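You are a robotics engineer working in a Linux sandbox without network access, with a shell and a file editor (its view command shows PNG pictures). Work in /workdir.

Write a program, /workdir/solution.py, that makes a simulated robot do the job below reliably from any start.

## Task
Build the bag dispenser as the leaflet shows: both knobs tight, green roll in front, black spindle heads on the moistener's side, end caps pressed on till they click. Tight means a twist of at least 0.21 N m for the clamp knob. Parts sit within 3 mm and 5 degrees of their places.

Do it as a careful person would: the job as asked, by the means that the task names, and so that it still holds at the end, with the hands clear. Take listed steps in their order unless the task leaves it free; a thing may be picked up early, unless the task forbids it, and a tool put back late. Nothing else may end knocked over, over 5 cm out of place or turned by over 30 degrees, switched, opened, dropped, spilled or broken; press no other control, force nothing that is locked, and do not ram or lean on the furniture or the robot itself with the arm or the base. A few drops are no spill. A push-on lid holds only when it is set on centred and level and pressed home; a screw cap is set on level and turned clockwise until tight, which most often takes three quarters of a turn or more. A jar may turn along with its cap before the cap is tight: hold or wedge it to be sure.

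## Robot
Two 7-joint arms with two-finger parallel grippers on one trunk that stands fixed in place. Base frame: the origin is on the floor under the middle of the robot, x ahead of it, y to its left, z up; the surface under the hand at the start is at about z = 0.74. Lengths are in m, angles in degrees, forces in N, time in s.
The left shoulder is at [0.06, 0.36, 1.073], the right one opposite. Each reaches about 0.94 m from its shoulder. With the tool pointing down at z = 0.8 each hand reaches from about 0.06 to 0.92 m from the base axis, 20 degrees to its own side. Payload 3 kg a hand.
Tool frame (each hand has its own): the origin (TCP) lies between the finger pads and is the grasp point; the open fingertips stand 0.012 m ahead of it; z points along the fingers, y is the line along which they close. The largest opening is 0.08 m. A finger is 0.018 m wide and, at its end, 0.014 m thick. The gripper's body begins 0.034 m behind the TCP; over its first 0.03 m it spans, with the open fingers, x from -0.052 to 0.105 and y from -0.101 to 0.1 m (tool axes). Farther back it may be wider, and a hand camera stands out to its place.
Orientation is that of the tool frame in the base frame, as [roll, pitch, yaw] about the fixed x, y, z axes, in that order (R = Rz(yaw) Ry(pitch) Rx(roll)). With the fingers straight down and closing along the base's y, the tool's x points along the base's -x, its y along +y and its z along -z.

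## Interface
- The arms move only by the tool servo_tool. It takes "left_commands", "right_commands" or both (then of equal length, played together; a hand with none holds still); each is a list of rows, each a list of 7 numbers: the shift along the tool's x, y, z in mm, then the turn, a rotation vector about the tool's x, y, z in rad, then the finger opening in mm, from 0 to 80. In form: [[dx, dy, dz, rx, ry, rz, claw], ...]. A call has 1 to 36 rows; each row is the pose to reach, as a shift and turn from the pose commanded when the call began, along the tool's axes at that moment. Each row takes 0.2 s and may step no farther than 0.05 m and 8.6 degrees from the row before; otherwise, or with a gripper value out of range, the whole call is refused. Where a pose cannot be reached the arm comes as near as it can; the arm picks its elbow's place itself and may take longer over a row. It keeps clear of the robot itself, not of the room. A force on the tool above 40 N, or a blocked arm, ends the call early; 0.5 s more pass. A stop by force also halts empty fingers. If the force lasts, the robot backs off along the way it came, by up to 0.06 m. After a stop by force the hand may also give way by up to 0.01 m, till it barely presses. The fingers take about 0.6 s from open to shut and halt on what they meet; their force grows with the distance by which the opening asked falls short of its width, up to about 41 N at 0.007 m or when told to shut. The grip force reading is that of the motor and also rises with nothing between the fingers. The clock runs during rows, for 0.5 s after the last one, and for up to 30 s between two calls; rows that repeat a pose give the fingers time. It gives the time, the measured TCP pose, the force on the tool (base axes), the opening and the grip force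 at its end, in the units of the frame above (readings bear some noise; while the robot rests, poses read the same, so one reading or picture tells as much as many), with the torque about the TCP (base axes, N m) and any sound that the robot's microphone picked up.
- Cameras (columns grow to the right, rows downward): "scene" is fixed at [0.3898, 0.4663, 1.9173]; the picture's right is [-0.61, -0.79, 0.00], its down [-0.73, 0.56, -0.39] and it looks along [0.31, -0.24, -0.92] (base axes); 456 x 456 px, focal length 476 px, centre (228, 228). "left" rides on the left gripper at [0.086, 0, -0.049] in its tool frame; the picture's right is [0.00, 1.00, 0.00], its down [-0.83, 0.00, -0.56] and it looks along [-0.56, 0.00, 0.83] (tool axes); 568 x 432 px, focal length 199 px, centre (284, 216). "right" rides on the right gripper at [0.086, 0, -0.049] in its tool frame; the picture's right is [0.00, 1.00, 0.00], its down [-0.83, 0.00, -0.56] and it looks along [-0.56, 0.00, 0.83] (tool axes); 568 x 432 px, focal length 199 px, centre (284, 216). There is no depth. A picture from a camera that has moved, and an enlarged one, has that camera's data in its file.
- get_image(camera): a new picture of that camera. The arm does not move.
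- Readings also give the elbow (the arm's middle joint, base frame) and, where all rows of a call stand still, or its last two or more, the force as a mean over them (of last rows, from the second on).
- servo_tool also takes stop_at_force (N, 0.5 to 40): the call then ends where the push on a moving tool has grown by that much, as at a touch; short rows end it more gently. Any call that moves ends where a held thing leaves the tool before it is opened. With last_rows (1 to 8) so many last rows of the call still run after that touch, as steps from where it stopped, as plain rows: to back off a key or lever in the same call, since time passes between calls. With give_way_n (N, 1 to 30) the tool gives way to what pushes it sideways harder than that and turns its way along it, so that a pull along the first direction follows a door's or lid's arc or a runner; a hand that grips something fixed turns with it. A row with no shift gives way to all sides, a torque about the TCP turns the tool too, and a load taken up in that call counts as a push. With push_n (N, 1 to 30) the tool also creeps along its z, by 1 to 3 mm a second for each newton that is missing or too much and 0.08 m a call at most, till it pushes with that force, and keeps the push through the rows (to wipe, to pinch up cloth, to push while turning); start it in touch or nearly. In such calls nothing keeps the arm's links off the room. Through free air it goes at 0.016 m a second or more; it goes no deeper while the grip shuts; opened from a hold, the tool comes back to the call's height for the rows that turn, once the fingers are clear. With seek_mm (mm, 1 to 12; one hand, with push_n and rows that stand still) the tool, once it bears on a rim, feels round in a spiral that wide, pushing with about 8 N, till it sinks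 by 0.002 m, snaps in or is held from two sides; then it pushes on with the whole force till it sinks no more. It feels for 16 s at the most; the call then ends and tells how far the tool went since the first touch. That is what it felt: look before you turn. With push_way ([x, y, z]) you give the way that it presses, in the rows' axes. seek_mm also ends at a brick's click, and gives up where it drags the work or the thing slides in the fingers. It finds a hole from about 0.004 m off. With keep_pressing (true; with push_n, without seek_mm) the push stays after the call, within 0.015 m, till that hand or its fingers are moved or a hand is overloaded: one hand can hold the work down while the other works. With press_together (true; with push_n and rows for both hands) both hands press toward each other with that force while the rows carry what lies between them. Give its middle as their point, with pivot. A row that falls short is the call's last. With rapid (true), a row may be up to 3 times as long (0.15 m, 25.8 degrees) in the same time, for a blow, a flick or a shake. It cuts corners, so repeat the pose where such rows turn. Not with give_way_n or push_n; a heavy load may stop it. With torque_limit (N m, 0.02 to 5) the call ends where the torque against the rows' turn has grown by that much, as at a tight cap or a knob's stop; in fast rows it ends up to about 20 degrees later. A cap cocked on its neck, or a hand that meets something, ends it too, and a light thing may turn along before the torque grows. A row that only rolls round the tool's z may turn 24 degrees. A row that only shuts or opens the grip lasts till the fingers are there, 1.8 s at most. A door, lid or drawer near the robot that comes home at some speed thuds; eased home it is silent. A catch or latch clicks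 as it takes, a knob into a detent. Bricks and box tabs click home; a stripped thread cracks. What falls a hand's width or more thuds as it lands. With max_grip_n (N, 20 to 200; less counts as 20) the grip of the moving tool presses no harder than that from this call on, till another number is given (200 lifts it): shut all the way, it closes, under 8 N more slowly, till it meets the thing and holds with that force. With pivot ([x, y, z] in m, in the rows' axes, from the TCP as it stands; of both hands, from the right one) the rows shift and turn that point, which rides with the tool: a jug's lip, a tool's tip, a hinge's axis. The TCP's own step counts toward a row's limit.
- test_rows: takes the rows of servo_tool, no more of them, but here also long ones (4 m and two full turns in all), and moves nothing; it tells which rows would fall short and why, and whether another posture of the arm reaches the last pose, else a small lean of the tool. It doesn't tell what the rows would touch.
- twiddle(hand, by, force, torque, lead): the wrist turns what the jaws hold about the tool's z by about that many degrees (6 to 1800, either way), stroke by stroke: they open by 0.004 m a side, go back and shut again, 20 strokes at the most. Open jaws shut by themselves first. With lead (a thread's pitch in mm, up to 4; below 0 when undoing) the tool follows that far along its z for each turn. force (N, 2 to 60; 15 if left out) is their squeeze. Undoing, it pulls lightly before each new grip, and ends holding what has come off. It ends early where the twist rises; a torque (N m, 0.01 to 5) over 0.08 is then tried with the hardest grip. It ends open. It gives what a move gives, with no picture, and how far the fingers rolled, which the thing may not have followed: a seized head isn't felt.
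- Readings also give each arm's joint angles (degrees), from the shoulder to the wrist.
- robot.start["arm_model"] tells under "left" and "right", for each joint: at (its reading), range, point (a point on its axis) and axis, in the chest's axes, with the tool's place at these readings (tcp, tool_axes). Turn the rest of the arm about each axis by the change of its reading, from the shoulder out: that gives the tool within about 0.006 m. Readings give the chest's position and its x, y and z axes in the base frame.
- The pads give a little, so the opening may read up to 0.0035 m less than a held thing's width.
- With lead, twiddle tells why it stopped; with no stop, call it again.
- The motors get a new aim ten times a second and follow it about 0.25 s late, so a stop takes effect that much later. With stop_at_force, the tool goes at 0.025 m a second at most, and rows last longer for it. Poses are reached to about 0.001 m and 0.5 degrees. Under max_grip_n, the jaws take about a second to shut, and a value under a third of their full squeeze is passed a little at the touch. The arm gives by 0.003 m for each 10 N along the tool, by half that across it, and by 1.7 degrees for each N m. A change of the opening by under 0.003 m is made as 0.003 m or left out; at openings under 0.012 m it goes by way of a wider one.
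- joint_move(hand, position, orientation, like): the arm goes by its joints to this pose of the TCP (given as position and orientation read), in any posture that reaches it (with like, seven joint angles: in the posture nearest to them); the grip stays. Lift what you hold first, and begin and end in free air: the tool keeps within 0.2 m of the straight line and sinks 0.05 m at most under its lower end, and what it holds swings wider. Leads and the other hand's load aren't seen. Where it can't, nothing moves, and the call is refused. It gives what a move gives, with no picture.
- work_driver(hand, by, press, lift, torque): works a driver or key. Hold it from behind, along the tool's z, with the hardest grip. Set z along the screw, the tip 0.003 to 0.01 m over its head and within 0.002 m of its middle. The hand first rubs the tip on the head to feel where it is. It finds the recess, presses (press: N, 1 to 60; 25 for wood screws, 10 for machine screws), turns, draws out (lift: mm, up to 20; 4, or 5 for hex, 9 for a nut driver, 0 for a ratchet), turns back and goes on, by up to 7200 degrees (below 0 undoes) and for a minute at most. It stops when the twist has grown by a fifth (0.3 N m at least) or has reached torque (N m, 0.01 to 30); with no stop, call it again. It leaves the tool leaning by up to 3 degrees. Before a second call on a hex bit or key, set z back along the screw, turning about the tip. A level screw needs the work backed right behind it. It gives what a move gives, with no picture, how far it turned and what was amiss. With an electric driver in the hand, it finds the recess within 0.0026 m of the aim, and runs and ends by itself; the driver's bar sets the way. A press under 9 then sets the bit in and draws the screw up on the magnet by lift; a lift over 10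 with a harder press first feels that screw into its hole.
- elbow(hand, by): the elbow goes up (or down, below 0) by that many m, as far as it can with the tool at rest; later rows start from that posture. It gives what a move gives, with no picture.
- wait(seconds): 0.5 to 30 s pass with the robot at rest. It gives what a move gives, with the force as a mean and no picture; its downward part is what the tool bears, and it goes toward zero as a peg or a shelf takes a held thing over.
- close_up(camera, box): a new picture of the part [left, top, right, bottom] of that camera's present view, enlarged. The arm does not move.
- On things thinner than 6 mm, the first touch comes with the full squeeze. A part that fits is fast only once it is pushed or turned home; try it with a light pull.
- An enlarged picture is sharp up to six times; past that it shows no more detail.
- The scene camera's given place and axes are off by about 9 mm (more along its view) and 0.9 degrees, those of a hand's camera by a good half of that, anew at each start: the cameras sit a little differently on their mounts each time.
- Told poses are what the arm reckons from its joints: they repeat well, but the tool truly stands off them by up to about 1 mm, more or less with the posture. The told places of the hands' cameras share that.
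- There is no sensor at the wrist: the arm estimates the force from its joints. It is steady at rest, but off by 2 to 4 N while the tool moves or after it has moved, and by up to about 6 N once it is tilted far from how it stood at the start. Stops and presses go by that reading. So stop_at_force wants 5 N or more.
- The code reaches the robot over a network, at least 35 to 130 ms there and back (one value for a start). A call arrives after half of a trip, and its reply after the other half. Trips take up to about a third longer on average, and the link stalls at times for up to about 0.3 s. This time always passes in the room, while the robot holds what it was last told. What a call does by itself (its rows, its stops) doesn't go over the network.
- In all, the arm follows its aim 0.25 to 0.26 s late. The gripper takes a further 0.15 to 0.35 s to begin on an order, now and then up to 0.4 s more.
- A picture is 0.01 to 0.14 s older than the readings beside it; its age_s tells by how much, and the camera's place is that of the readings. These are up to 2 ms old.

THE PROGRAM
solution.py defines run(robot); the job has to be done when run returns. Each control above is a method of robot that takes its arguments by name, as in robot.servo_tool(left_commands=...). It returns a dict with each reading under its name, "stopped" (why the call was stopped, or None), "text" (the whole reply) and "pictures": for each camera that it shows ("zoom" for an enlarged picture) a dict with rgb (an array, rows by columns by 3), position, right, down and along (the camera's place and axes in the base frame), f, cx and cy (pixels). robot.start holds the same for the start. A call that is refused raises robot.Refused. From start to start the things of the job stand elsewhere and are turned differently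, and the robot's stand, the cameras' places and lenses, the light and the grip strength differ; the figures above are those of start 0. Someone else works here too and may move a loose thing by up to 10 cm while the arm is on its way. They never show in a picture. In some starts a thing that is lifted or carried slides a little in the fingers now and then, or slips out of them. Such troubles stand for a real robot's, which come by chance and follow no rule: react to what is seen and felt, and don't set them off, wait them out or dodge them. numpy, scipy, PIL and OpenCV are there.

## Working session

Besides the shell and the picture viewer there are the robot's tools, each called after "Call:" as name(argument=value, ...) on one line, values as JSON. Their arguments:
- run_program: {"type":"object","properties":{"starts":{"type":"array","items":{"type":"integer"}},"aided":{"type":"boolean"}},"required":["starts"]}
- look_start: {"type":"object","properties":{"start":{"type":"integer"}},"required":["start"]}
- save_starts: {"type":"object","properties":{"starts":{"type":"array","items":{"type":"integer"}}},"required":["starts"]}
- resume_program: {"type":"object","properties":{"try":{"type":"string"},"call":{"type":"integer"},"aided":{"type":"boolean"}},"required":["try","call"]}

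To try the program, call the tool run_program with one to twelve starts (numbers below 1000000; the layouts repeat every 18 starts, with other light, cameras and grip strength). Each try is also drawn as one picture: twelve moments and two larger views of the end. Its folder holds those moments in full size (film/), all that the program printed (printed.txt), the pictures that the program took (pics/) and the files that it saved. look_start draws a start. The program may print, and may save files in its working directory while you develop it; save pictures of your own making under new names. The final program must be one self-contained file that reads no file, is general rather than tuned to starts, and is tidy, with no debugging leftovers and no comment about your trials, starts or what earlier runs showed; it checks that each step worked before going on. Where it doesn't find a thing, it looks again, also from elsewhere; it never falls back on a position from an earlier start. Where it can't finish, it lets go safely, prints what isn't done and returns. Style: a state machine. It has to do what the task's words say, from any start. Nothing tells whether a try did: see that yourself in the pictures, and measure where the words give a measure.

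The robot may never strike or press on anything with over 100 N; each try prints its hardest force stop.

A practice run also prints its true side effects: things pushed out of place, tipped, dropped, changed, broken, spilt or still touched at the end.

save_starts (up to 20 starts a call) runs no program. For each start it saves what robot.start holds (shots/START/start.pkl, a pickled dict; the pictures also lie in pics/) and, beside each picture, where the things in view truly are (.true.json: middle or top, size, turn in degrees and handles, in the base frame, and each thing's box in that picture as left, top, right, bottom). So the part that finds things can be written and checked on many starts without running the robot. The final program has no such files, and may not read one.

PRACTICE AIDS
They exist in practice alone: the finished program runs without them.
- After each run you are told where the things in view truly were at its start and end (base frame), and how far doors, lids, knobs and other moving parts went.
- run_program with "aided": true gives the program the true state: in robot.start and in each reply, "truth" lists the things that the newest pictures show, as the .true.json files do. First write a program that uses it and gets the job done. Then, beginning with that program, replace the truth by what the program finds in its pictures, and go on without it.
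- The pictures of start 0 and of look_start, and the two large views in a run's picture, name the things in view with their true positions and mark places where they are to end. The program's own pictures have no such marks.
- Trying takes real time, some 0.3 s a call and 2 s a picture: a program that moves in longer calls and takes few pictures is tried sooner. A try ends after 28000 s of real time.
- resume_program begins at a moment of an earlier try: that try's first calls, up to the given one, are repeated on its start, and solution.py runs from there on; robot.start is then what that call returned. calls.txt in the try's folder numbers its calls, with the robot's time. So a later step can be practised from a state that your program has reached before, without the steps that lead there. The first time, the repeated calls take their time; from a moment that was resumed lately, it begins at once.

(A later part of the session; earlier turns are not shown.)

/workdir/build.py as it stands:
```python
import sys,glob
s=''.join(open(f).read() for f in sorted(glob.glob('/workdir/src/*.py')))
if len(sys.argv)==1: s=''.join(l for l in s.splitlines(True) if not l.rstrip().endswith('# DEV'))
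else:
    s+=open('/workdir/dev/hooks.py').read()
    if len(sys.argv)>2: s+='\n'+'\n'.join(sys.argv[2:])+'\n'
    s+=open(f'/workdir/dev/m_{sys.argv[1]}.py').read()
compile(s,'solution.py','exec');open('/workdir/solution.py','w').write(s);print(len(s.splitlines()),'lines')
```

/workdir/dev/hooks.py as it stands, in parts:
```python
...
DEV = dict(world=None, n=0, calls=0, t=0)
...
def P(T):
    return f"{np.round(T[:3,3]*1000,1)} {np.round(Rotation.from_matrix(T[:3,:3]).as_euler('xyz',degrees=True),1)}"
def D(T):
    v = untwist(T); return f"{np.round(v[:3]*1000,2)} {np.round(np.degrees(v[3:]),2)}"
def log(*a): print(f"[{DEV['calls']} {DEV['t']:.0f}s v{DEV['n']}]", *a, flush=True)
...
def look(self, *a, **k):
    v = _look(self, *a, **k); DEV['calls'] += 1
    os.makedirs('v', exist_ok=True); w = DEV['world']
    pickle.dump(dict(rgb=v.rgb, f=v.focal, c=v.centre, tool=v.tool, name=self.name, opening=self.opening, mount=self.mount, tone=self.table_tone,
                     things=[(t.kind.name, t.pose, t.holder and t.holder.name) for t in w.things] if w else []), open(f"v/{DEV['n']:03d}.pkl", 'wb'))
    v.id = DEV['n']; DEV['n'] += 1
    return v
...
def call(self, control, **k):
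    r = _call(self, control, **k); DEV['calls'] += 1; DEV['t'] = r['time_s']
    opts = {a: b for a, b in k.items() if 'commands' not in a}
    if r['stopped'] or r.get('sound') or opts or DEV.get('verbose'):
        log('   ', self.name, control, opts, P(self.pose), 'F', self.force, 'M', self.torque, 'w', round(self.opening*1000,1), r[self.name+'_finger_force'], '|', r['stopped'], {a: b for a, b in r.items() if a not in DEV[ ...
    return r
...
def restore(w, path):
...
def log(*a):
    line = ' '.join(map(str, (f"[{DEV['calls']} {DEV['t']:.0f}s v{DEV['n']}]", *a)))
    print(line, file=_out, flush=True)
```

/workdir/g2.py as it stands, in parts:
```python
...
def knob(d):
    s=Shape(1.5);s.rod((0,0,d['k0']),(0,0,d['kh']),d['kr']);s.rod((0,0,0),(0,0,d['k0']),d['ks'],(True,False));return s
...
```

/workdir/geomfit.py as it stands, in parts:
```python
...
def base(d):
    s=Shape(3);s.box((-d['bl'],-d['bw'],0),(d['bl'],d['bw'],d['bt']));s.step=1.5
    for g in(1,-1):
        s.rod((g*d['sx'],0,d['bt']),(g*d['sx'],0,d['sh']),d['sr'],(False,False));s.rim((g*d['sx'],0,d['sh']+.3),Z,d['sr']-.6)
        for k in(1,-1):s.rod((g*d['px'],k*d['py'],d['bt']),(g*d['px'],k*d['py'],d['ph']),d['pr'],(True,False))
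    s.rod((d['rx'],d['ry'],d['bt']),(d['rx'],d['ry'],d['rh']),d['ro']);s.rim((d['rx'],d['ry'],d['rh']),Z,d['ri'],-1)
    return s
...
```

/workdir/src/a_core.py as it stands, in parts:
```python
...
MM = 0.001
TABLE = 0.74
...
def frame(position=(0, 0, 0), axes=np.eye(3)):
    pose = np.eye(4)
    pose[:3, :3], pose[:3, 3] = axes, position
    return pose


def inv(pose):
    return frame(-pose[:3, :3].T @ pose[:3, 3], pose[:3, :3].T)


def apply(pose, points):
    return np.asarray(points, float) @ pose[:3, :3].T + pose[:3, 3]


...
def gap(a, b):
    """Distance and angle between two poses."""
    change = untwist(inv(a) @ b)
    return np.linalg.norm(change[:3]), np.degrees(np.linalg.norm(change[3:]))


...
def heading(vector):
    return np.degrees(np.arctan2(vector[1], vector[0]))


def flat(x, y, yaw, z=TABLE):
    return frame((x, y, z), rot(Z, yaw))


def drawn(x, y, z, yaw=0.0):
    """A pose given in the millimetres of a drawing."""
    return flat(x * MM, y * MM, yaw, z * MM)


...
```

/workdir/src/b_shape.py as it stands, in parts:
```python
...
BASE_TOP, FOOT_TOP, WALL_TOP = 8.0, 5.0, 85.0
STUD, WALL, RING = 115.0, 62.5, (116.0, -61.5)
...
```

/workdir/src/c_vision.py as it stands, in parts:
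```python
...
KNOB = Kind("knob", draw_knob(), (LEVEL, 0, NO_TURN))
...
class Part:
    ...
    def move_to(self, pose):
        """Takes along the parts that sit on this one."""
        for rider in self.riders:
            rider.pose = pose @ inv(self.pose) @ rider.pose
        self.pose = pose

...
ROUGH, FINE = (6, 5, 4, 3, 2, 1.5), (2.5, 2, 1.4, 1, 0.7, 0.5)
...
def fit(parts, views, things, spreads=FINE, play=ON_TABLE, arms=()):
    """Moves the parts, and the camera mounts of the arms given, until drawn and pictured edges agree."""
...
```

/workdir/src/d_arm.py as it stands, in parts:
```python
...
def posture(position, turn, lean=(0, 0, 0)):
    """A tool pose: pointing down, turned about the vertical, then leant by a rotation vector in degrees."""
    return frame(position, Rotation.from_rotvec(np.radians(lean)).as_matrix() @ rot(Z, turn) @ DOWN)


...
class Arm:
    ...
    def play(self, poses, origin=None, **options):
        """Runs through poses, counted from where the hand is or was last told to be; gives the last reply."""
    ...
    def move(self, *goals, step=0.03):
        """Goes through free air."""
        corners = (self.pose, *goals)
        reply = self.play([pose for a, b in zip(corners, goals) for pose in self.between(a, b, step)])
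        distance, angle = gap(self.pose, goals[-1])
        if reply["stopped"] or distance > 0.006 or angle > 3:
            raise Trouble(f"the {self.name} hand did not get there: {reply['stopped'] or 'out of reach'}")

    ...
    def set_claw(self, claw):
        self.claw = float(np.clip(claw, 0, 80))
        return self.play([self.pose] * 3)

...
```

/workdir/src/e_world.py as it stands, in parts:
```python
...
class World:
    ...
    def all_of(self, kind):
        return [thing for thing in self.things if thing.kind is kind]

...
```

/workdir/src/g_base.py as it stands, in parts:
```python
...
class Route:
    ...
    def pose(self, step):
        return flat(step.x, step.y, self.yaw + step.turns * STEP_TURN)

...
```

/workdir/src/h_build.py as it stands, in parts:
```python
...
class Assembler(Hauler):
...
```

Call:
resume_program(try="023_start25", call=118)

```text
start 25: the program ran to its end; ended at 477 s after 128 calls; force stops 0; side effects: none; picture: runs/025_start25/film.png
truly, at the start (base frame, m): dispenser base middle [0.731, 0.119, 0.754], turned -99.0 degrees; dispenser cheek middle [0.877, -0.107, 0.782], turned 89.0 degrees; dispenser cheek middle [0.967, 0.295, 0.782], turned -22.0 degrees; green produce roll middle [0.636, 0.418, 0.765], turned 166.0 degrees; roll spindle middle [0.653, -0.325, 0.766], turned -169.0 degrees; red produce roll middle [0.717, 0.428, 0.765], turned 179.0 degrees; roll spindle middle [0.712, -0.316, 0.766], turned -169.0 degrees; tongue bar middle [0.837, 0.518, 0.771], turned -118.0 degrees; notice plate middle [0.886, 0.491, 0.785], turned -118.0 degrees; finger moistener middle [0.819, -0.279, 0.756], turned 111.0 degrees; clamp knob middle [0.636, -0.134, 0.755], turned -101.0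 degrees; clamp knob middle [0.723, -0.137, 0.755], turned -73.0 degrees; end cap middle [0.722, 0.574, 0.751], turned 158.0 degrees; end cap middle [0.595, 0.508, 0.751], turned 159.0 degrees; spindle rest middle [0.681, -0.308, 0.754], turned -82.0 degrees; plate block middle [0.862, 0.504, 0.75], turned -118.0 degrees
truly, at the end (base frame, m): dispenser base middle [0.705, 0.121, 0.754], turned -89.0 degrees; dispenser cheek middle [0.703, 0.213, 0.79], turned 91.0 degrees; dispenser cheek middle [0.707, 0.031, 0.79], turned -89.0 degrees; green produce roll middle [0.636, 0.418, 0.765], turned 166.0 degrees; roll spindle middle [0.653, -0.325, 0.766], turned -169.0 degrees; red produce roll middle [0.717, 0.428, 0.765], turned 179.0 degrees; roll spindle middle [0.712, -0.316, 0.766], turned -169.0 degrees; tongue bar middle [0.837, 0.518, 0.771], turned -118.0 degrees; notice plate middle [0.886, 0.491, 0.785], turned -118.0 degrees; finger moistener middle [0.819, -0.279, 0.756], turned 111.0 degrees; clamp knob middle [0.708, 0.006, 0.768], turned -64.0 degrees; end cap middle [0.722, 0.574, 0.751], turned 158.0 degrees; end cap middle [0.595, 0.508, 0.751], turned 159.0 degrees; spindle rest middle [0.681, -0.308, 0.754], turned -82.0 degrees; leaflet middle [1.1, -0.082, 0.873], turned -91.0 degrees
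```

```bash
cd /workdir; cat runs/025_start25/log.txt | cut -c1-300 | grep "^\[" | grep -v time_s
```

```text
[119 189s v0]     right wait {'seconds': 0.5} [707.8   6.7 790.9] [-179.3   -1.4 -103. ] F [-0.7 -0.8  0.3] M [-0.06  0.09 -0.1 ] w 28.2 39.6 | None {}
[120 191s v0]     right servo_tool {} [707.8   6.7 790.9] [-179.3   -1.4 -103. ] F [-0.3 -1.2  0.4] M [-0.06  0.11 -0.1 ] w 38.2 0.1 | None {}
[122 191s v2] knob [-0.59  0.15  6.83] [  0.8   -0.28 105.14] 0.708708975639957 [704.7 121.4 740. ] [  0.1  -0.2 -88.5]
[123 193s v2]     right servo_tool {} [707.4   6.6 789.8] [-179.8    0.1  -88.4] F [ 1.6 -1.4 -0.3] M [ 0.07  0.18 -0.03] w 38.2 0.2 | None {}
[124 194s v2]     right servo_tool {} [707.8   6.5 790.3] [179.8  -0.3 -88.5] F [ 1.7 -1.3 -0.3] M [ 0.08  0.08 -0.04] w 38.2 0.1 | None {}
[125 195s v2]     right servo_tool {} [708.6   6.2 789.9] [179.8   0.4 -88.4] F [ 1.3 -1.4  0.3] M [0.03 0.2  0.06] w 38.2 0.0 | None {}
[126 196s v2]     right servo_tool {} [707.6   6.6 789.4] [-179.8    0.1  -89. ] F [ 1.3 -1.2  0.4] M [-0.04  0.09  0.01] w 38.2 0.1 | None {}
[127 208s v2]     right servo_tool {} [706.8   7.  790. ] [-179.7   -0.3  -88.5] F [ 0.7  0.4 -2.3] M [-0.1   0.08  0.07] w 35.5 0.2 | None {}
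[129 208s v4] knob [-0.78 -0.01  6.31] [ -0.21  -0.4  105.26] 0.7081307282979967 [704.5 121.4 740.4] [  0.1   0.1 -88.6]
[130 222s v4]     right servo_tool {} [707.    6.4 789.8] [-179.7    0.   -88.4] F [-1.   2.1 -1.2] M [-0.16 -0.3  -0.01] w 35.5 0.0 | None {}
[132 222s v6] knob [-0.62 -0.1   5.73] [ -0.8   -0.52 105.23] 0.7640137351238666 [704.4 121.5 740.2] [  0.2   0.  -88.6]
[133 234s v6]     right servo_tool {} [707.    6.5 790. ] [180.   -0.2 -88.6] F [ 0.3  0.2 -1.1] M [-0.17 -0.17 -0.15] w 36.4 0.0 | None {}
[135 234s v8] knob [-0.77 -0.19  5.15] [ -1.08  -0.44 105.29] 0.6496955990173656 [704.4 121.5 740.1] [  0.2  -0.1 -88.7]
[136 249s v8]     right servo_tool {} [707.3   6.2 790.1] [180.   -0.2 -88.5] F [-0.5  1.4  0.3] M [-0.2  -0.1   0.05] w 36.3 0.1 | None {}
[138 249s v10] knob [-0.56 -0.12  4.65] [ -1.3   -0.76 105.27] 0.721555877843669 [704.3 121.5 740.4] [  0.1   0.1 -88.7]
[139 263s v10]     right servo_tool {} [707.5   7.  790.2] [-179.9    0.   -88.8] F [ 0.7 -0.5 -2.1] M [-0.07  0.21 -0.02] w 36.3 0.1 | None {}
[141 263s v12] knob [-0.35 -0.1   4.28] [ -1.6   -0.95 105.36] 0.6638588386496114 [704.4 121.5 740.5] [  0.2   0.2 -88.7]
[142 276s v12]     right servo_tool {} [707.1   6.6 790. ] [-179.7   -0.2  -88.7] F [-0.7 -0.6 -0.8] M [-0.02 -0.12  0.08] w 36.1 0.1 | None {}
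[144 276s v14] knob [-0.44 -0.15  3.54] [ -1.55  -0.87 105.37] 0.7463304588831768 [704.4 121.3 740.7] [  0.2   0.1 -88.8]
[145 290s v14]     right servo_tool {} [707.1   6.8 789.7] [-179.7   -0.1  -88.8] F [ 0.6  0.6 -0.6] M [-0.28 -0.07 -0.12] w 36.1 0.1 | None {}
[147 290s v16] knob [ 0.36 -0.05  3.69] [ -1.43  -1.22 105.03] 0.6640526173645969 [703.7 121.7 740.1] [ -0.2   0.  -88.4]
[148 303s v16]     right servo_tool {} [707.2   6.7 790.1] [-179.9   -0.2  -88.4] F [0.5 1.5 0.8] M [-0.22 -0.03  0.07] w 36.0 0.0 | None {}
[150 303s v18] knob [-0.05 -0.16  2.83] [ -1.83  -1.15 105.31] 0.7414580824461625 [704.3 121.3 740.4] [  0.1   0.1 -88.7]
[151 316s v18]     right servo_tool {} [707.5   6.9 790.2] [-179.9    0.1  -88.7] F [ 0.  -2.1 -0.7] M [ 0.12  0.03 -0.04] w 35.9 0.0 | None {}
[153 316s v20] knob [ 0.02 -0.12  2.26] [ -1.74  -1.26 105.26] 0.7591671325999838 [704.2 121.4 740.3] [  0.1   0.  -88.7]
[154 329s v20]     right servo_tool {} [707.1   6.9 790. ] [-179.7   -0.1  -88.6] F [ 0.9 -0.3 -0.5] M [-0.13 -0.01  0.03] w 36.0 0.0 | None {}
[156 329s v22] knob [-0.1  -0.11  1.71] [ -1.86  -1.47 105.37] 0.715773666460897 [704.4 121.4 740.5] [  0.1   0.1 -88.8]
[157 343s v22]     right servo_tool {} [707.1   6.7 789.7] [180.   -0.2 -88.4] F [ 0.6 -1.2 -1.6] M [ 0.18  0.08 -0.05] w 35.9 0.1 | None {}
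[159 343s v24] knob [ 0.01 -0.03  1.19] [ -1.76  -1.43 105.33] 0.6974236681053676 [704.2 121.3 740.4] [  0.2  -0.  -88.7]
[160 356s v24]     right servo_tool {} [707.    6.9 789.9] [-179.9   -0.2  -88.7] F [-0.3  0.2 -1.5] M [-0.07  0.13 -0.17] w 35.9 0.1 | None {}
[162 356s v26] knob [0.3  0.02 0.83] [ -1.65  -1.63 105.18] 0.7231707004685476 [703.7 121.5 740.4] [  0.    0.1 -88.6]
[162 356s v26] SNAP near
[163 358s v26]     right servo_tool {} [706.5   6.5 789.9] [180.   -0.3 -73.9] F [-3.2 -0.8  0.5] M [-0.19 -0.03  0.  ] w 27.6 40.4 | None {}
[164 361s v26]     right servo_tool {'torque_limit': 0.35} [706.9   6.5 789.8] [-180.    -0.2 -104. ] F [-0.3  0.3  0. ] M [-0.08 -0.13 -0.13] w 27.6 40.4 | None {}
[165 362s v26]     right wait {'seconds': 1} [706.9   6.5 789.8] [-180.    -0.2 -103.9] F [-0.5  0.3  0.1] M [-0.1  -0.13 -0.14] w 27.6 40.4 | None {}
[166 364s v26]     right servo_tool {} [706.9   6.5 789.8] [-180.    -0.2 -103.9] F [-0.6  0.3  0.1] M [-0.11 -0.14 -0.1 ] w 36.5 0.1 | None {}
[167 365s v26]     right servo_tool {} [708.1   6.7 790.2] [-179.7    0.1  -88.4] F [ 0.1  1.5 -0.8] M [-0.17  0.05 -0.1 ] w 36.5 0.1 | None {}
[169 365s v28] knob [0.12 0.03 0.65] [ -1.71  -1.47 105.28] 0.7040645619130506 [704.2 121.3 740.5] [  0.1   0.1 -88.7]
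[170 367s v28]     right servo_tool {} [707.2   6.3 790.3] [-179.9    0.   -73.2] F [-5.3 -1.5  0.5] M [-0.07  0.04 -0.15] w 27.4 40.0 | None {}
[171 370s v28]     right servo_tool {'torque_limit': 0.35} [707.3   6.3 790.3] [-180.     0.1 -103.1] F [-3.4 -1.8  1.2] M [-0.03  0.01 -0.04] w 27.4 39.8 | None {}
[172 372s v28]     right wait {'seconds': 1} [707.4   6.3 790.3] [ 179.9    0.  -103.2] F [-2.8 -1.5  1.1] M [-0.1   0.1  -0.07] w 27.4 40.3 | None {}
[173 373s v28]     right servo_tool {} [707.3   6.3 790.2] [ 179.9    0.  -103.2] F [ 1.9 -0.7 -0.9] M [-0.03  0.1  -0.06] w 36.4 0.1 | None {}
[174 375s v28]     right servo_tool {} [709.    6.7 790. ] [180.    0.  -88.5] F [ 1.4 -0.8  1.3] M [ 0.1   0.18 -0.06] w 36.4 0.1 | None {}
[176 375s v30] knob [0.26 0.08 0.56] [ -1.53  -1.72 105.14] 0.7545160452524821 [704.  121.4 740.4] [  0.    0.  -88.5]
[177 378s v30]     right servo_tool {} [707.    6.3 789.2] [179.9  -0.1 -73.6] F [-2.4 -0.5  1.5] M [-0.2   0.12  0.1 ] w 27.4 40.4 | None {}
[178 380s v30]     right servo_tool {'torque_limit': 0.35} [707.1   6.3 789.1] [-180.    -0.1 -103.5] F [-2.8 -0.6 -1.6] M [ 0.03  0.18 -0.16] w 27.4 40.0 | None {}
[179 382s v30]     right wait {'seconds': 1} [707.1   6.3 789.1] [-180.    -0.1 -103.4] F [-2.7 -0.4 -1.7] M [ 0.    0.18 -0.13] w 27.4 40.8 | None {}
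[180 383s v30]     right servo_tool {} [708.7   6.1 790.3] [-179.8    0.3 -103.9] F [-0.4 -0.7 -1.4] M [ 0.02 -0.07 -0.22] w 36.4 0.1 | None {}
[181 384s v30]     right servo_tool {} [707.6   7.2 789.8] [-179.9   -0.1  -88.3] F [ 0.1 -0.9 -0.4] M [ 0.   -0.11 -0.01] w 36.4 0.0 | None {}
[183 384s v32] knob [0.16 0.   0.49] [ -1.7   -1.57 105.29] 0.7596337511131801 [704.4 121.3 740.6] [  0.1   0.1 -88.7]
[184 387s v32]     right servo_tool {} [706.8   6.8 789.7] [-179.9   -0.2  -73.2] F [ 0.1 -1.6  0.1] M [ 0.    0.08 -0.03] w 27.6 40.2 | None {}
[185 390s v32]     right servo_tool {'torque_limit': 0.35} [707.2   6.7 789.6] [-180.     0.  -103.4] F [ 1.4  0.3 -0.6] M [-0.11  0.24 -0.01] w 27.6 39.7 | None {}
[186 392s v32]     right wait {'seconds': 1} [707.2   6.7 789.6] [-180.     0.  -103.4] F [ 1.   0.4 -0.6] M [-0.11  0.24 -0.04] w 27.6 40.4 | None {}
[187 393s v32]     right servo_tool {} [707.2   6.8 789.6] [-180.     0.  -103.4] F [ 0.8  0.7 -0.6] M [-0.1   0.25 -0.01] w 36.5 0.0 | None {}
[188 395s v32]     right servo_tool {} [707.7   6.5 790. ] [-179.9   -0.1  -88.6] F [-0.1 -0.2 -2.4] M [ 0.02  0.12 -0.03] w 36.5 0.0 | None {}
[190 395s v34] knob [0.24 0.   0.38] [ -1.67  -1.46 105.26] 0.755443887393721 [704.4 121.4 740.5] [  0.2   0.1 -88.7]
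[191 397s v34]     right servo_tool {} [707.1   6.2 790.2] [179.9  -0.1 -73.6] F [-2.9 -1.8  2. ] M [ 0.01  0.16 -0.03] w 27.4 39.8 | None {}
[192 400s v34]     right servo_tool {'torque_limit': 0.35} [707.3   6.2 790.1] [ 179.9   -0.3 -103.6] F [-2.4 -3.7 -1. ] M [-0.16  0.15 -0.09] w 27.3 40.4 | None {}
[193 401s v34]     right wait {'seconds': 1} [707.3   6.3 790.1] [ 179.9   -0.3 -103.6] F [-2.1 -3.2 -1.1] M [-0.21  0.21 -0.06] w 27.3 39.9 | None {}
[194 403s v34]     right servo_tool {} [707.3   6.3 790.1] [ 179.9   -0.3 -103.6] F [ 0.8 -0.7 -2.3] M [-0.18  0.19 -0.09] w 36.3 0.0 | None {}
[195 405s v34]     right servo_tool {} [708.5   7.1 790. ] [-179.8   -0.1  -88.5] F [ 0.5 -1.   0.4] M [ 0.05  0.06 -0.05] w 36.3 0.1 | None {}
[197 405s v36] knob [0.14 0.01 0.19] [ -1.66  -1.36 105.2 ] 0.6821603725611237 [704.2 121.1 740.2] [  0.1  -0.  -88.6]
[198 407s v36]     right servo_tool {} [707.1   6.  789. ] [180.   -0.1 -73.2] F [-1.2 -1.2 -0.2] M [-0.05  0.25 -0.04] w 27.4 40.0 | None {}
[199 410s v36]     right servo_tool {'torque_limit': 0.35} [707.1   6.  788.9] [-179.8    0.  -103.5] F [-3.  -1.9  1.2] M [-0.06 -0.02 -0.12] w 27.4 40.0 | None {}
[200 412s v36]     right wait {'seconds': 1} [707.1   6.  788.9] [-179.8   -0.1 -103.5] F [-2.8 -1.8  1. ] M [-0.12  0.   -0.12] w 27.4 40.0 | None {}
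[201 413s v36]     right servo_tool {} [707.7   6.7 789.9] [-179.8   -0.1 -103.5] F [0.7 0.1 0.6] M [-0.12  0.21 -0.01] w 36.4 0.0 | None {}
[202 415s v36]     right servo_tool {} [708.2   6.9 789.6] [180.    0.1 -88.3] F [0.2 0.4 0.1] M [-0.16 -0.16 -0.01] w 36.4 0.1 | None {}
[204 415s v38] knob [ 0.24 -0.08  0.11] [ -1.6   -1.3  105.23] 0.7160177329151901 [704.1 121.4 740.3] [  0.1  -0.1 -88.6]
[205 417s v38]     right servo_tool {} [707.4   5.8 789.5] [179.9   0.1 -73.5] F [-3.2  0.5  0.4] M [-0.18  0.19 -0.08] w 27.6 40.1 | None {}
[206 420s v38]     right servo_tool {'torque_limit': 0.35} [707.4   5.9 789.4] [ 179.9    0.  -103.3] F [-4.9 -2.3  2.4] M [-0.07 -0.12 -0.03] w 27.6 40.2 | None {}
[207 422s v38]     right wait {'seconds': 1} [707.4   5.9 789.4] [-180.     0.  -103.4] F [-4.9 -2.1  2.2] M [-0.1  -0.13 -0.06] w 27.6 39.9 | None {}
[208 424s v38]     right servo_tool {} [707.4   5.9 789.4] [-180.     0.  -103.4] F [-0.1 -0.2  0.1] M [-0.09 -0.01 -0.05] w 36.5 0.2 | None {}
[209 425s v38]     right servo_tool {} [708.6   6.7 790.4] [180.    0.  -88.9] F [-1.1 -0.3 -1.8] M [-0.02 -0.09  0.04] w 36.5 0.1 | None {}
[211 425s v40] knob [ 0.1  -0.25 -0.07] [ -1.53  -1.51 105.07] 0.6451205224105993 [703.7 121.3 739.9] [ -0.1  -0.1 -88.5]
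[212 428s v40]     right servo_tool {} [707.1   6.6 790.6] [179.6   0.3 -73.7] F [-2.9 -0.4  1.6] M [-0.29  0.25  0.  ] w 27.2 40.0 | None {}
[213 431s v40]     right servo_tool {'torque_limit': 0.35} [707.4   6.7 790.6] [ 179.8    0.1 -103.4] F [-3.6 -2.6  1.8] M [-0.14  0.03  0.11] w 27.0 39.8 | None {}
[214 432s v40]     right wait {'seconds': 1} [707.4   6.7 790.6] [ 179.8    0.1 -103.4] F [-3.3 -2.4  1.7] M [-0.13  0.05  0.1 ] w 27.0 39.5 | None {}
[215 434s v40]     right servo_tool {} [707.3   6.7 790.5] [ 179.8    0.2 -103.4] F [ 0.8 -0.4 -0.1] M [-0.11  0.07  0.1 ] w 36.1 0.1 | None {}
[216 435s v40]     right servo_tool {} [709.    6.8 790. ] [-179.8   -0.1  -88.8] F [0.3 1.  0.4] M [-0.14  0.1  -0.17] w 36.1 0.0 | None {}
[218 435s v42] knob [ 0.21 -0.03 -0.07] [ -1.72  -1.5  105.19] 0.7411163647969564 [704.1 121.5 740.5] [  0.1   0.  -88.6]
[219 438s v42]     right servo_tool {} [707.3   6.1 790.2] [180.   -0.2 -73.6] F [-4.2 -2.5  0.9] M [-0.19  0.32  0.06] w 26.8 39.5 | None {}
[220 440s v42]     right servo_tool {'torque_limit': 0.35} [707.4   6.1 790.1] [-180.    -0.2 -103.7] F [-3.3 -0.5  2.3] M [-0.12  0.05 -0.1 ] w 26.8 39.3 | None {}
[221 442s v42]     right wait {'seconds': 1} [707.4   6.1 790.1] [-180.    -0.3 -103.7] F [-3.4 -0.4  2.4] M [-0.16  0.06 -0.12] w 26.8 40.0 | None {}
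[222 444s v42]     right servo_tool {} [707.3   6.1 790. ] [-180.    -0.2 -103.8] F [0.7 0.8 0.5] M [-0.19  0.06 -0.12] w 35.7 0.0 | None {}
[223 445s v42]     right servo_tool {} [708.7   6.9 789.7] [-179.8    0.1  -88.4] F [ 0.5 -0.4 -0.7] M [0.01 0.08 0.02] w 35.7 0.0 | None {}
[225 445s v44] knob [ 0.23  0.01 -0.21] [ -1.62  -1.45 105.2 ] 0.7029046127476644 [704.3 121.5 740.2] [  0.1  -0.  -88.6]
[226 448s v44]     right servo_tool {} [707.4   6.4 790. ] [180.    0.  -73.4] F [-5.  -3.7  0.3] M [-0.03  0.24 -0.08] w 27.3 40.0 | None {}
[227 451s v44]     right servo_tool {'torque_limit': 0.35} [707.6   6.4 790. ] [ 179.9    0.  -103.4] F [-6.  -5.   3.5] M [-0.02  0.16 -0.06] w 27.3 40.0 | None {}
[228 452s v44]     right wait {'seconds': 1} [707.6   6.4 790. ] [ 179.9   -0.1 -103.5] F [-6.  -5.   3.8] M [-0.06  0.14 -0.07] w 27.3 40.2 | None {}
[229 454s v44]     right servo_tool {} [707.6   6.4 789.9] [-180.    -0.1 -103.5] F [ 1.  -1.4  0.9] M [-0.04  0.2  -0.07] w 36.3 0.0 | None {}
[230 455s v44]     right servo_tool {} [709.8   6.8 789.5] [-179.8    0.3  -88.5] F [-0.1 -0.6  0.5] M [ 0.01 -0.01  0.09] w 36.3 0.1 | None {}
[232 455s v46] knob [ 0.19  0.01 -0.31] [ -1.63  -1.49 105.17] 0.7280368381076389 [704.4 121.5 740.1] [  0.    0.  -88.6]
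[233 458s v46]     right servo_tool {} [707.7   6.1 790.2] [-179.9    0.1  -73.6] F [-4.9 -2.8  2.5] M [-0.12  0.21 -0.17] w 27.2 39.0 | None {}
[234 462s v46]     right servo_tool {'torque_limit': 0.35} [707.8   6.2 790.1] [-179.9    0.  -103.4] F [-5.6 -3.3  3.1] M [-0.22  0.08 -0.07] w 27.2 40.1 | None {}
[235 464s v46]     right wait {'seconds': 1} [707.8   6.2 790.1] [-179.9   -0.1 -103.4] F [-5.2 -3.   2.7] M [-0.26  0.1  -0.09] w 27.2 40.5 | None {}
[236 466s v46]     right servo_tool {} [707.8   6.2 790.1] [-179.9   -0.1 -103.4] F [1.9 0.2 0. ] M [-0.19  0.18 -0.09] w 36.1 0.1 | None {}
[237 467s v46]     right servo_tool {} [708.9   7.1 789.6] [-179.8    0.3  -88.7] F [ 0.4 -0.1 -0.2] M [ 0.01  0.1  -0.01] w 36.1 0.0 | None {}
[239 467s v48] knob [ 0.35 -0.23 -0.26] [ -1.69  -1.64 104.8 ] 0.6098195948093683 [703.9 121.6 740.3] [ -0.2  -0.  -88.2]
[240 470s v48]     right servo_tool {} [707.6   6.8 790.2] [180.    0.2 -73.8] F [-4.  -1.8  1.8] M [-0.2   0.12 -0.04] w 26.7 40.5 | None {}
[241 473s v48]     right servo_tool {'torque_limit': 0.35} [708.    6.8 790.2] [ 179.9    0.3 -100.3] F [ 2.1 -0.7 -1.3] M [-0.04  0.32 -0.29] w 26.7 40.2 | stopped in row 10 (right hand): the torque grew by the amount asked; the commanded pose is now the measured one {}
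[242 474s v48]     right wait {'seconds': 1} [708.    6.8 790.3] [ 179.9    0.3 -100.1] F [ 1.7 -1.1 -0.9] M [-0.02  0.37 -0.17] w 26.7 39.6 | None {}
[243 476s v48]     right servo_tool {} [707.9   6.8 790.2] [ 179.9    0.3 -100.1] F [ 1.2 -0.6 -1.3] M [-0.09  0.06 -0.07] w 36.7 0.1 | None {}
[244 477s v48]     right servo_tool {} [708.6   6.4 789.3] [-180.     0.3  -88.5] F [ 0.6 -0.9 -1.8] M [-0.05  0.05 -0.15] w 36.7 0.0 | None {}
[246 477s v50] knob [ 0.03 -0.1  -0.54] [ -1.61  -1.28 105.01] 0.7388961871053271 [704.4 121.5 740.2] [  0.1   0.1 -88.4]
[246 477s v50] SNAP tight
```

```bash
cd /workdir; cat > dev/m_x.py <<'E'
def run(robot):
    w = Assembler(robot); restore(w, '/workdir/runs/025_start25/s/246.pkl')
    side = 1; DEV['verbose'] = 1
    place = drawn(side * STUD, 0, BASE_TOP + FOOT_TOP); arm = w.right; knob = w.all_of(KNOB)[0]; knob = min(w.all_of(KNOB), key=lambda k: gap(k.pose, arm.pose)[0])
    def st():
        w.base.move_to(flat(*w.base.pose[:2, 3], heading(w.base.pose[:3, 0])))
        views = [arm.look(), arm.look(knob.middle, 0.04)]
        fit([w.base, knob], views, w.things, ROUGH[2:] + FINE[2:], np.array([0.002, 0.002, 0.004, 0.02, 0.02, 0.015]))
        log('knob', D(inv(w.base.pose @ place) @ knob.pose), knob.support, P(w.base.pose))
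    def rows(seq): return [[0, 0, 0, 0, 0, math.radians(a), c] for a, c in seq]
    home = arm.pose
    for k in range(2):
        arm.call('servo_tool', right_commands=rows([(-15, 36), (-15, 36), (-15, 0), (-15, 0), (-15, 0)]))
        for j in range(10):
            r = arm.call('servo_tool', right_commands=rows([(1.5, 0), (3, 0), (3, 0)]))
            if abs(arm.torque[2]) > 0.7: break
        arm.set_claw(36); arm.move(home); st()
E
python3 build.py x
```

```text
1484 lines
```

Call:
resume_program(try="025_start25", call=246)

```text
start 25: the program ran to its end; ended at 512 s after 30 calls; force stops 0; side effects: none; picture: runs/026_start25/film.png
truly, at the start (base frame, m): dispenser base middle [0.731, 0.119, 0.754], turned -99.0 degrees; dispenser cheek middle [0.877, -0.107, 0.782], turned 89.0 degrees; dispenser cheek middle [0.967, 0.295, 0.782], turned -22.0 degrees; green produce roll middle [0.636, 0.418, 0.765], turned 166.0 degrees; roll spindle middle [0.653, -0.325, 0.766], turned -169.0 degrees; red produce roll middle [0.717, 0.428, 0.765], turned 179.0 degrees; roll spindle middle [0.712, -0.316, 0.766], turned -169.0 degrees; tongue bar middle [0.837, 0.518, 0.771], turned -118.0 degrees; notice plate middle [0.886, 0.491, 0.785], turned -118.0 degrees; finger moistener middle [0.819, -0.279, 0.756], turned 111.0 degrees; clamp knob middle [0.636, -0.134, 0.755], turned -101.0 degrees; clamp knob middle [0.723, -0.137, 0.755], turned -73.0 degrees; end cap middle [0.722, 0.574, 0.751], turned 158.0 degrees; end cap middle [0.595, 0.508, 0.751], turned 159.0 degrees; spindle rest middle [0.681, -0.308, 0.754], turned -82.0 degrees; plate block middle [0.862, 0.504, 0.75], turned -118.0 degrees
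truly, at the end (base frame, m): dispenser base middle [0.705, 0.121, 0.754], turned -89.0 degrees; dispenser cheek middle [0.703, 0.213, 0.79], turned 91.0 degrees; dispenser cheek middle [0.707, 0.031, 0.79], turned -89.0 degrees; green produce roll middle [0.636, 0.418, 0.765], turned 166.0 degrees; roll spindle middle [0.653, -0.325, 0.766], turned -169.0 degrees; red produce roll middle [0.717, 0.428, 0.765], turned 179.0 degrees; roll spindle middle [0.712, -0.316, 0.766], turned -169.0 degrees; tongue bar middle [0.837, 0.518, 0.771], turned -118.0 degrees; notice plate middle [0.886, 0.491, 0.785], turned -118.0 degrees; finger moistener middle [0.819, -0.279, 0.756], turned 111.0 degrees; clamp knob middle [0.708, 0.006, 0.768], turned -77.0 degrees; end cap middle [0.722, 0.574, 0.751], turned 158.0 degrees; end cap middle [0.595, 0.508, 0.751], turned 159.0 degrees; spindle rest middle [0.681, -0.308, 0.754], turned -82.0 degrees; leaflet middle [1.1, -0.082, 0.873], turned -91.0 degrees
```

```bash
cd /workdir; cat runs/026_start25/log.txt | cut -c1-300 | grep "^\[" | grep -v time_s
```

```text
[247 479s v0]     right servo_tool {} [707.8   5.9 789.8] [-180.     0.2  -73.7] F [-0.5 -1.6 -0.2] M [ 0.08  0.39 -0.05] w 27.3 39.8 | None {}
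[248 480s v0]     right servo_tool {} [707.8   5.9 789.9] [180.    0.2 -75.9] F [ 0.  -1.3 -0.2] M [ 0.18 -0.24  0.09] w 27.2 39.9 | None {}
[249 482s v0]     right servo_tool {} [707.8   5.9 790. ] [180.    0.2 -78.8] F [-0.5 -1.9  2.7] M [-0.12  0.46  0.36] w 27.2 40.0 | None {}
[250 483s v0]     right servo_tool {} [707.8   6.  790. ] [180.    0.2 -81.8] F [ 1.1 -0.4  0.9] M [-0.08  0.29  0.39] w 27.2 40.2 | None {}
[251 484s v0]     right servo_tool {} [707.8   6.1 790.1] [179.9   0.2 -84.7] F [ 1.1 -1.  -0.4] M [-0.1   0.28  0.31] w 27.2 40.0 | None {}
[252 485s v0]     right servo_tool {} [707.8   6.1 790.2] [-180.     0.2  -87.8] F [ 0.8 -1.4 -1.4] M [0.06 0.17 0.37] w 26.7 40.1 | None {}
[253 486s v0]     right servo_tool {} [707.8   5.9 790.3] [-180.     0.2  -90.8] F [ 0.8 -0.3 -0.7] M [-0.06 -0.15  0.21] w 26.7 39.9 | None {}
[254 487s v0]     right servo_tool {} [707.8   6.4 790.2] [179.9   0.2 -93.8] F [ 1.2 -0.5  0.4] M [-0.02  0.18  0.14] w 26.7 39.5 | None {}
[255 488s v0]     right servo_tool {} [707.9   6.7 790.3] [179.9   0.3 -96.9] F [ 0.1 -1.6  2.5] M [0.08 0.08 0.17] w 27.0 40.0 | None {}
[256 490s v0]     right servo_tool {} [707.8   6.6 790.4] [-179.9    0.  -100. ] F [-1.6 -2.5  4.4] M [0.3  0.15 0.23] w 27.2 39.9 | None {}
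[257 491s v0]     right servo_tool {} [707.8   6.3 790.4] [-179.9   -0.1 -102.7] F [-2.2 -1.7  4. ] M [0.09 0.08 0.32] w 27.2 40.0 | None {}
[258 492s v0]     right servo_tool {} [708.3   6.6 790. ] [-180.    -0.1 -103.3] F [-0.4 -0.3 -0.8] M [-0.01  0.06 -0.14] w 36.1 0.1 | None {}
[259 494s v0]     right servo_tool {} [708.2   6.3 788.6] [179.9   0.4 -88.7] F [-0.5 -0.5 -1.5] M [-0.13  0.01  0.05] w 36.1 0.1 | None {}
[261 494s v2] knob [ 0.23 -0.09 -0.41] [ -1.22  -1.48 104.76] 0.6534479142161981 [703.9 121.6 739.9] [ -0.3  -0.1 -88.2]
[262 496s v2]     right servo_tool {} [707.8   6.8 788.8] [179.9   0.3 -73.8] F [-4.2 -0.4 -0.4] M [ 0.29 -0.27 -0.04] w 27.4 39.7 | None {}
[263 498s v2]     right servo_tool {} [707.9   6.3 788.8] [179.9   0.5 -76. ] F [-4.8 -1.1  0.3] M [ 0.2  -0.12  0.22] w 27.3 39.8 | None {}
[264 499s v2]     right servo_tool {} [708.    5.8 789. ] [179.9   0.4 -79.1] F [-4.7 -2.2  2. ] M [-0.19  0.04  0.21] w 27.4 40.3 | None {}
[265 500s v2]     right servo_tool {} [708.    5.9 789.2] [179.9   0.4 -82.3] F [-4.2 -1.9  2.5] M [-0.18  0.11  0.22] w 27.4 40.4 | None {}
[266 501s v2]     right servo_tool {} [708.1   6.4 789.5] [179.7   0.4 -85. ] F [-2.4 -0.4  0.4] M [-0.41  0.43  0.14] w 27.4 40.4 | None {}
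[267 502s v2]     right servo_tool {} [708.    6.3 789.7] [180.    0.4 -87.8] F [-0.1  1.   0.3] M [-0.12  0.27  0.26] w 27.3 40.0 | None {}
[268 503s v2]     right servo_tool {} [708.    6.3 789.9] [-179.9    0.4  -91. ] F [-2.3  0.1  2.7] M [-0.13 -0.13  0.34] w 26.8 40.0 | None {}
[269 504s v2]     right servo_tool {} [708.1   6.4 790. ] [-180.     0.4  -94.2] F [-1.  -0.2  2.1] M [-0.11 -0.06  0.15] w 26.8 40.0 | None {}
[270 506s v2]     right servo_tool {} [707.8   7.  789.9] [179.9   0.5 -97. ] F [-0.4 -0.3  3.7] M [-0.14  0.03  0.03] w 26.7 40.0 | None {}
[271 507s v2]     right servo_tool {} [707.8   6.9 790. ] [ 179.9    0.4 -100.2] F [-0.5  0.6  1.6] M [-0.17 -0.41 -0.19] w 27.2 40.3 | None {}
[272 508s v2]     right servo_tool {} [707.9   6.8 790. ] [ 179.9    0.5 -103.1] F [-1.9  0.3  3.4] M [-0.25 -0.01  0.27] w 27.2 40.4 | None {}
[273 510s v2]     right servo_tool {} [707.9   6.7 790. ] [ 179.9    0.5 -103.2] F [-0.6  1.  -0.8] M [-0.24 -0.04 -0.12] w 36.1 0.1 | None {}
[274 512s v2]     right servo_tool {} [709.    6.1 788.9] [180.    0.4 -89. ] F [-1.  -0.5  1.4] M [ 0.05  0.03 -0.14] w 36.1 0.0 | None {}
[276 512s v4] knob [-0.05 -0.   -0.56] [ -1.44  -1.25 104.99] 0.7007514281594074 [704.6 121.5 740.5] [  0.1   0.1 -88.4]
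```

```bash
cd /workdir; cat > dev/m_x.py <<'E'
def run(robot):
    w = Assembler(robot); restore(w, '/workdir/runs/025_start25/s/246.pkl')
    side = 1; DEV['verbose'] = 0
    place = drawn(side * STUD, 0, BASE_TOP + FOOT_TOP); arm = w.right; knob = w.all_of(KNOB)[0]; knob = min(w.all_of(KNOB), key=lambda k: gap(k.pose, arm.pose)[0])
    def st(tag):
        r = robot.get_image(camera='right')
        log(tag, [t for t in r['truth'] if 'knob' in t['name'] and t['centre'][2] > 0.76])
    st('start')
    axis = frame(np.r_[apply(w.base.pose, np.array([STUD, 0, 0]) * MM)[:2], TABLE], w.base.pose[:3, :3])
    yaw = heading(w.base.pose[:3, 0])
    def at(a, z, lean): return axis @ drawn(0, 0, 0, -a) @ posture((0, 0, z * MM), 180, (0, -lean, 0))
    log(P(at(0, 50, 0)), P(at(0, 50, 8)), P(arm.pose))
    for z, lean in ((50, 0), (50, 0), (50, 0), (46, 8), (46, 8), (42, 8), (42, 8)):
        arm.claw = 36; arm.move(at(-17, z, lean)); arm.set_claw(0)
        Ms = []
        for a in range(-14, 18, 3):
            arm.play([at(a, z, lean)] * 2); Ms.append(arm.torque[2])
        log(z, lean, np.array(Ms), arm.force, arm.opening)
        arm.set_claw(36); st('after')
E
python3 build.py x
```

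```text
1486 lines
```

Call:
resume_program(try="025_start25", call=246, aided=true)

```text
start 25: the program crashed; ended at 527 s after 47 calls; force stops 0; side effects: disp cheek1 is still touched; disp knob1 is still touched; picture: runs/027_start25/film.png
truly, at the start (base frame, m): dispenser base middle [0.731, 0.119, 0.754], turned -99.0 degrees; dispenser cheek middle [0.877, -0.107, 0.782], turned 89.0 degrees; dispenser cheek middle [0.967, 0.295, 0.782], turned -22.0 degrees; green produce roll middle [0.636, 0.418, 0.765], turned 166.0 degrees; roll spindle middle [0.653, -0.325, 0.766], turned -169.0 degrees; red produce roll middle [0.717, 0.428, 0.765], turned 179.0 degrees; roll spindle middle [0.712, -0.316, 0.766], turned -169.0 degrees; tongue bar middle [0.837, 0.518, 0.771], turned -118.0 degrees; notice plate middle [0.886, 0.491, 0.785], turned -118.0 degrees; finger moistener middle [0.819, -0.279, 0.756], turned 111.0 degrees; clamp knob middle [0.636, -0.134, 0.755], turned -101.0 degrees; clamp knob middle [0.723, -0.137, 0.755], turned -73.0 degrees; end cap middle [0.722, 0.574, 0.751], turned 158.0 degrees; end cap middle [0.595, 0.508, 0.751], turned 159.0 degrees; spindle rest middle [0.681, -0.308, 0.754], turned -82.0 degrees; plate block middle [0.862, 0.504, 0.75], turned -118.0 degrees
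truly, at the end (base frame, m): dispenser base middle [0.705, 0.121, 0.754], turned -89.0 degrees; dispenser cheek middle [0.703, 0.212, 0.79], turned 91.0 degrees; dispenser cheek middle [0.707, 0.031, 0.79], turned -89.0 degrees; green produce roll middle [0.636, 0.418, 0.765], turned 166.0 degrees; roll spindle middle [0.653, -0.325, 0.766], turned -169.0 degrees; red produce roll middle [0.717, 0.428, 0.765], turned 179.0 degrees; roll spindle middle [0.712, -0.316, 0.766], turned -169.0 degrees; tongue bar middle [0.837, 0.518, 0.771], turned -118.0 degrees; notice plate middle [0.886, 0.491, 0.785], turned -118.0 degrees; finger moistener middle [0.819, -0.279, 0.756], turned 111.0 degrees; clamp knob middle [0.636, -0.134, 0.755], turned -101.0 degrees; clamp knob middle [0.707, 0.006, 0.768], turned -77.0 degrees; end cap middle [0.722, 0.574, 0.751], turned 158.0 degrees; end cap middle [0.595, 0.508, 0.751], turned 159.0 degrees; spindle rest middle [0.681, -0.308, 0.754], turned -82.0 degrees; leaflet middle [1.1, -0.082, 0.873], turned -91.0 degrees
Traceback (most recent call last):
  File "solution.py", line 1481, in run
    arm.claw = 36; arm.move(at(-17, z, lean)); arm.set_claw(0)
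                   ~~~~~~~~^^^^^^^^^^^^^^^^^^
  File "solution.py", line 835, in move
    raise Trouble(f"the {self.name} hand did not get there: {reply['stopped'] or 'out of reach'}")
<run_path>.Trouble: the right hand did not get there: out of reach
```

```bash
cd /workdir; cat runs/027_start25/log.txt | cut -c1-500 | grep "^\[" | grep -v time_s
```

```text
[246 0s v0] start [{'name': 'clamp knob', 'centre': [0.708, 0.006, 0.768], 'size': [0.03, 0.03, 0.031], 'yaw': -64.0, 'tilt': 0, 'foot_top_z': [0.753, 0.784]}]
[246 0s v0] [707.6   6.5 790. ] [-179.9    0.1  -88.4] [707.6   6.5 790. ] [-179.9   -7.9  -88.4] [708.6   6.4 789.3] [-180.     0.3  -88.5]
[259 490s v0] 50 0 [0.34 0.47 0.35 0.51 0.34 0.39 0.43 0.33 0.27 0.27 0.42] [-0.8  0.3 13. ] 0.0272
[260 493s v0] after [{'name': 'clamp knob', 'centre': [0.707, 0.006, 0.768], 'size': [0.03, 0.03, 0.031], 'yaw': -74.0, 'tilt': 0, 'foot_top_z': [0.753, 0.784]}]
[273 507s v0] 50 0 [ 0.6   0.47  0.04  0.06  0.18  0.16  0.06  0.11 -0.13  0.07  0.13] [-8.6  1.3 -6.4] 0.027
[274 509s v0] after [{'name': 'clamp knob', 'centre': [0.707, 0.006, 0.768], 'size': [0.03, 0.03, 0.031], 'yaw': -76.0, 'tilt': 0, 'foot_top_z': [0.753, 0.784]}]
[287 523s v0] 50 0 [0.24 0.24 0.1  0.07 0.22 0.29 0.3  0.38 0.18 0.28 0.2 ] [-6.8 -2.1  8.3] 0.0272
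[288 524s v0] after [{'name': 'clamp knob', 'centre': [0.707, 0.006, 0.768], 'size': [0.03, 0.03, 0.031], 'yaw': -78.0, 'tilt': 0, 'foot_top_z': [0.753, 0.784]}]
```

```bash
cd /workdir; cat > dev/m_x.py <<'E'
def run(robot):
    w = Assembler(robot); restore(w, '/workdir/runs/025_start25/s/162.pkl')
    side = 1; DEV['verbose'] = 0
    arm = w.right
    def st(tag):
        r = robot.get_image(camera='right')
        log(tag, [t['yaw'] for t in r['truth'] if 'knob' in t['name'] and t['centre'][2] > 0.76])
    st('start')
    home = posture(np.r_[apply(w.base.pose, np.array([STUD, 0, 0]) * MM)[:2], TABLE + 0.050], heading(w.base.pose[:3, 0]) + 180)
    def rows(seq): return [[0, 0, 0, 0, 0, math.radians(a), c] for a, c in seq]
    stroke = [(-15, 36), (-15, 0), (0, 0), (15, 0), (15, 0), (15, 36), (0, 36)]
    for k in range(2):
        arm.call('servo_tool', right_commands=rows(stroke * 5)); st('batch')
    for k in range(6):
        arm.claw = 38; arm.move(home @ drawn(0, 0, 0, -15))
        r = arm.call('twiddle', hand='right', by=30, force=20, torque=0.35, lead=1.25)
        st('tw')
E
python3 build.py x
```

```text
1484 lines
```

Call:
resume_program(try="025_start25", call=162, aided=true)

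```text
start 25: the program ran to its end; ended at 430 s after 23 calls; force stops 0; side effects: none; picture: runs/028_start25/film.png
truly, at the start (base frame, m): dispenser base middle [0.731, 0.119, 0.754], turned -99.0 degrees; dispenser cheek middle [0.877, -0.107, 0.782], turned 89.0 degrees; dispenser cheek middle [0.967, 0.295, 0.782], turned -22.0 degrees; green produce roll middle [0.636, 0.418, 0.765], turned 166.0 degrees; roll spindle middle [0.653, -0.325, 0.766], turned -169.0 degrees; red produce roll middle [0.717, 0.428, 0.765], turned 179.0 degrees; roll spindle middle [0.712, -0.316, 0.766], turned -169.0 degrees; tongue bar middle [0.837, 0.518, 0.771], turned -118.0 degrees; notice plate middle [0.886, 0.491, 0.785], turned -118.0 degrees; finger moistener middle [0.819, -0.279, 0.756], turned 111.0 degrees; clamp knob middle [0.636, -0.134, 0.755], turned -101.0 degrees; clamp knob middle [0.723, -0.137, 0.755], turned -73.0 degrees; end cap middle [0.722, 0.574, 0.751], turned 158.0 degrees; end cap middle [0.595, 0.508, 0.751], turned 159.0 degrees; spindle rest middle [0.681, -0.308, 0.754], turned -82.0 degrees; plate block middle [0.862, 0.504, 0.75], turned -118.0 degrees
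truly, at the end (base frame, m): dispenser base middle [0.704, 0.121, 0.754], turned -89.0 degrees; dispenser cheek middle [0.702, 0.212, 0.79], turned 91.0 degrees; dispenser cheek middle [0.706, 0.031, 0.79], turned -89.0 degrees; green produce roll middle [0.636, 0.418, 0.765], turned 166.0 degrees; roll spindle middle [0.653, -0.325, 0.766], turned -169.0 degrees; red produce roll middle [0.717, 0.428, 0.765], turned 179.0 degrees; roll spindle middle [0.712, -0.316, 0.766], turned -169.0 degrees; tongue bar middle [0.837, 0.518, 0.771], turned -118.0 degrees; notice plate middle [0.886, 0.491, 0.785], turned -118.0 degrees; finger moistener middle [0.819, -0.279, 0.756], turned 111.0 degrees; clamp knob middle [0.706, 0.006, 0.768], turned -65.0 degrees; end cap middle [0.722, 0.574, 0.751], turned 158.0 degrees; end cap middle [0.595, 0.508, 0.751], turned 159.0 degrees; spindle rest middle [0.681, -0.308, 0.754], turned -82.0 degrees; leaflet middle [1.1, -0.082, 0.873], turned -91.0 degrees
```

```bash
cd /workdir; cat runs/028_start25/log.txt | cut -c1-600 | grep "^\[" | grep -v time_s
```

```text
[162 0s v0] start [-67.0]
[163 369s v0] batch [143.0]
[164 382s v0] batch [-9.0]
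[166 389s v0]     right twiddle {'hand': 'right', 'by': 30, 'force': 20, 'torque': 0.35, 'lead': 1.25} [706.7   6.3 789.5] [-179.9    0.3 -103.5] F [ 2.1 -0.8  1.5] M [0.   0.21 0.18] w 42.6 0.0 | None {'fingers rolled': 30.0, 'strokes': 1}
[166 389s v0] tw [-39.0]
[168 396s v0]     right twiddle {'hand': 'right', 'by': 30, 'force': 20, 'torque': 0.35, 'lead': 1.25} [706.4   6.1 790. ] [-180.     0.  -103.7] F [-0.2 -0.6 -1.6] M [-0.04  0.04 -0.07] w 43.6 0.1 | None {'fingers rolled': 30.0, 'strokes': 1}
[168 396s v0] tw [-62.0]
[170 405s v0]     right twiddle {'hand': 'right', 'by': 30, 'force': 20, 'torque': 0.35, 'lead': 1.25} [707.    7.1 791. ] [-179.9    0.  -103.7] F [-0.2  0.5 -2.5] M [-0.16  0.06 -0.08] w 43.3 0.0 | None {'fingers rolled': 30.0, 'strokes': 1}
[170 405s v0] tw [-64.0]
[172 413s v0]     right twiddle {'hand': 'right', 'by': 30, 'force': 20, 'torque': 0.35, 'lead': 1.25} [706.5   6.5 789.6] [ 179.9    0.  -103.3] F [-0.6 -0.6  0.5] M [ 0.04 -0.03  0.02] w 42.5 0.1 | None {'fingers rolled': 30.0, 'strokes': 1}
[172 413s v0] tw [-65.0]
[174 421s v0]     right twiddle {'hand': 'right', 'by': 30, 'force': 20, 'torque': 0.35, 'lead': 1.25} [706.8   6.2 789.9] [-179.9   -0.1 -103.5] F [ 0.5 -0.8  0.7] M [ 0.04  0.09 -0.05] w 43.4 0.2 | None {'fingers rolled': 30.0, 'strokes': 1}
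[174 421s v0] tw [-65.0]
[176 430s v0]     right twiddle {'hand': 'right', 'by': 30, 'force': 20, 'torque': 0.35, 'lead': 1.25} [706.4   6.5 790.5] [ 179.8   -0.1 -103.5] F [0.2 0.4 0.3] M [-0.24  0.   -0.04] w 42.4 0.1 | None {'fingers rolled': 30.0, 'strokes': 1}
[176 430s v0] tw [-65.0]
```

```bash
cd /workdir; cat > dev/m_x.py <<'E'
def run(robot):
    w = Assembler(robot); restore(w, '/workdir/runs/025_start25/s/162.pkl')
    side = 1; DEV['verbose'] = 0
    arm = w.right
    def st(tag):
        r = robot.get_image(camera='right')
        log(tag, [t['yaw'] for t in r['truth'] if 'knob' in t['name'] and t['centre'][2] > 0.76])
    st('start')
    axis = frame(np.r_[apply(w.base.pose, np.array([STUD, 0, 0]) * MM)[:2], TABLE], w.base.pose[:3, :3])
    def at(a, z, lean): return axis @ drawn(0, 0, 0, -a) @ posture((0, 0, z * MM), 180, (0, lean, 0))
    def rows(seq): return [[0, 0, 0, 0, 0, math.radians(a), c] for a, c in seq]
    stroke = [(-15, 36), (-15, 0), (0, 0), (15, 0), (15, 0), (15, 36), (0, 36)]
    for k in range(4):
        arm.call('servo_tool', right_commands=rows(stroke * 5), max_grip_n=22); st('batch')
    for z, lean in ((50, 0), (50, 0), (46, 8), (46, 8), (42, 8), (42, 8), (42, 8)):
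        arm.claw = 36; arm.move(at(-17, z, lean)); arm.set_claw(0); arm.set_claw(0)
        Ms = []
        for a in range(-14, 18, 3):
            arm.play([at(a, z, lean)] * 2); Ms.append(arm.torque[2])
        log(z, lean, np.array(Ms), arm.force, arm.opening)
        arm.set_claw(36); st('after')
E
python3 build.py x
```

```text
1488 lines
```

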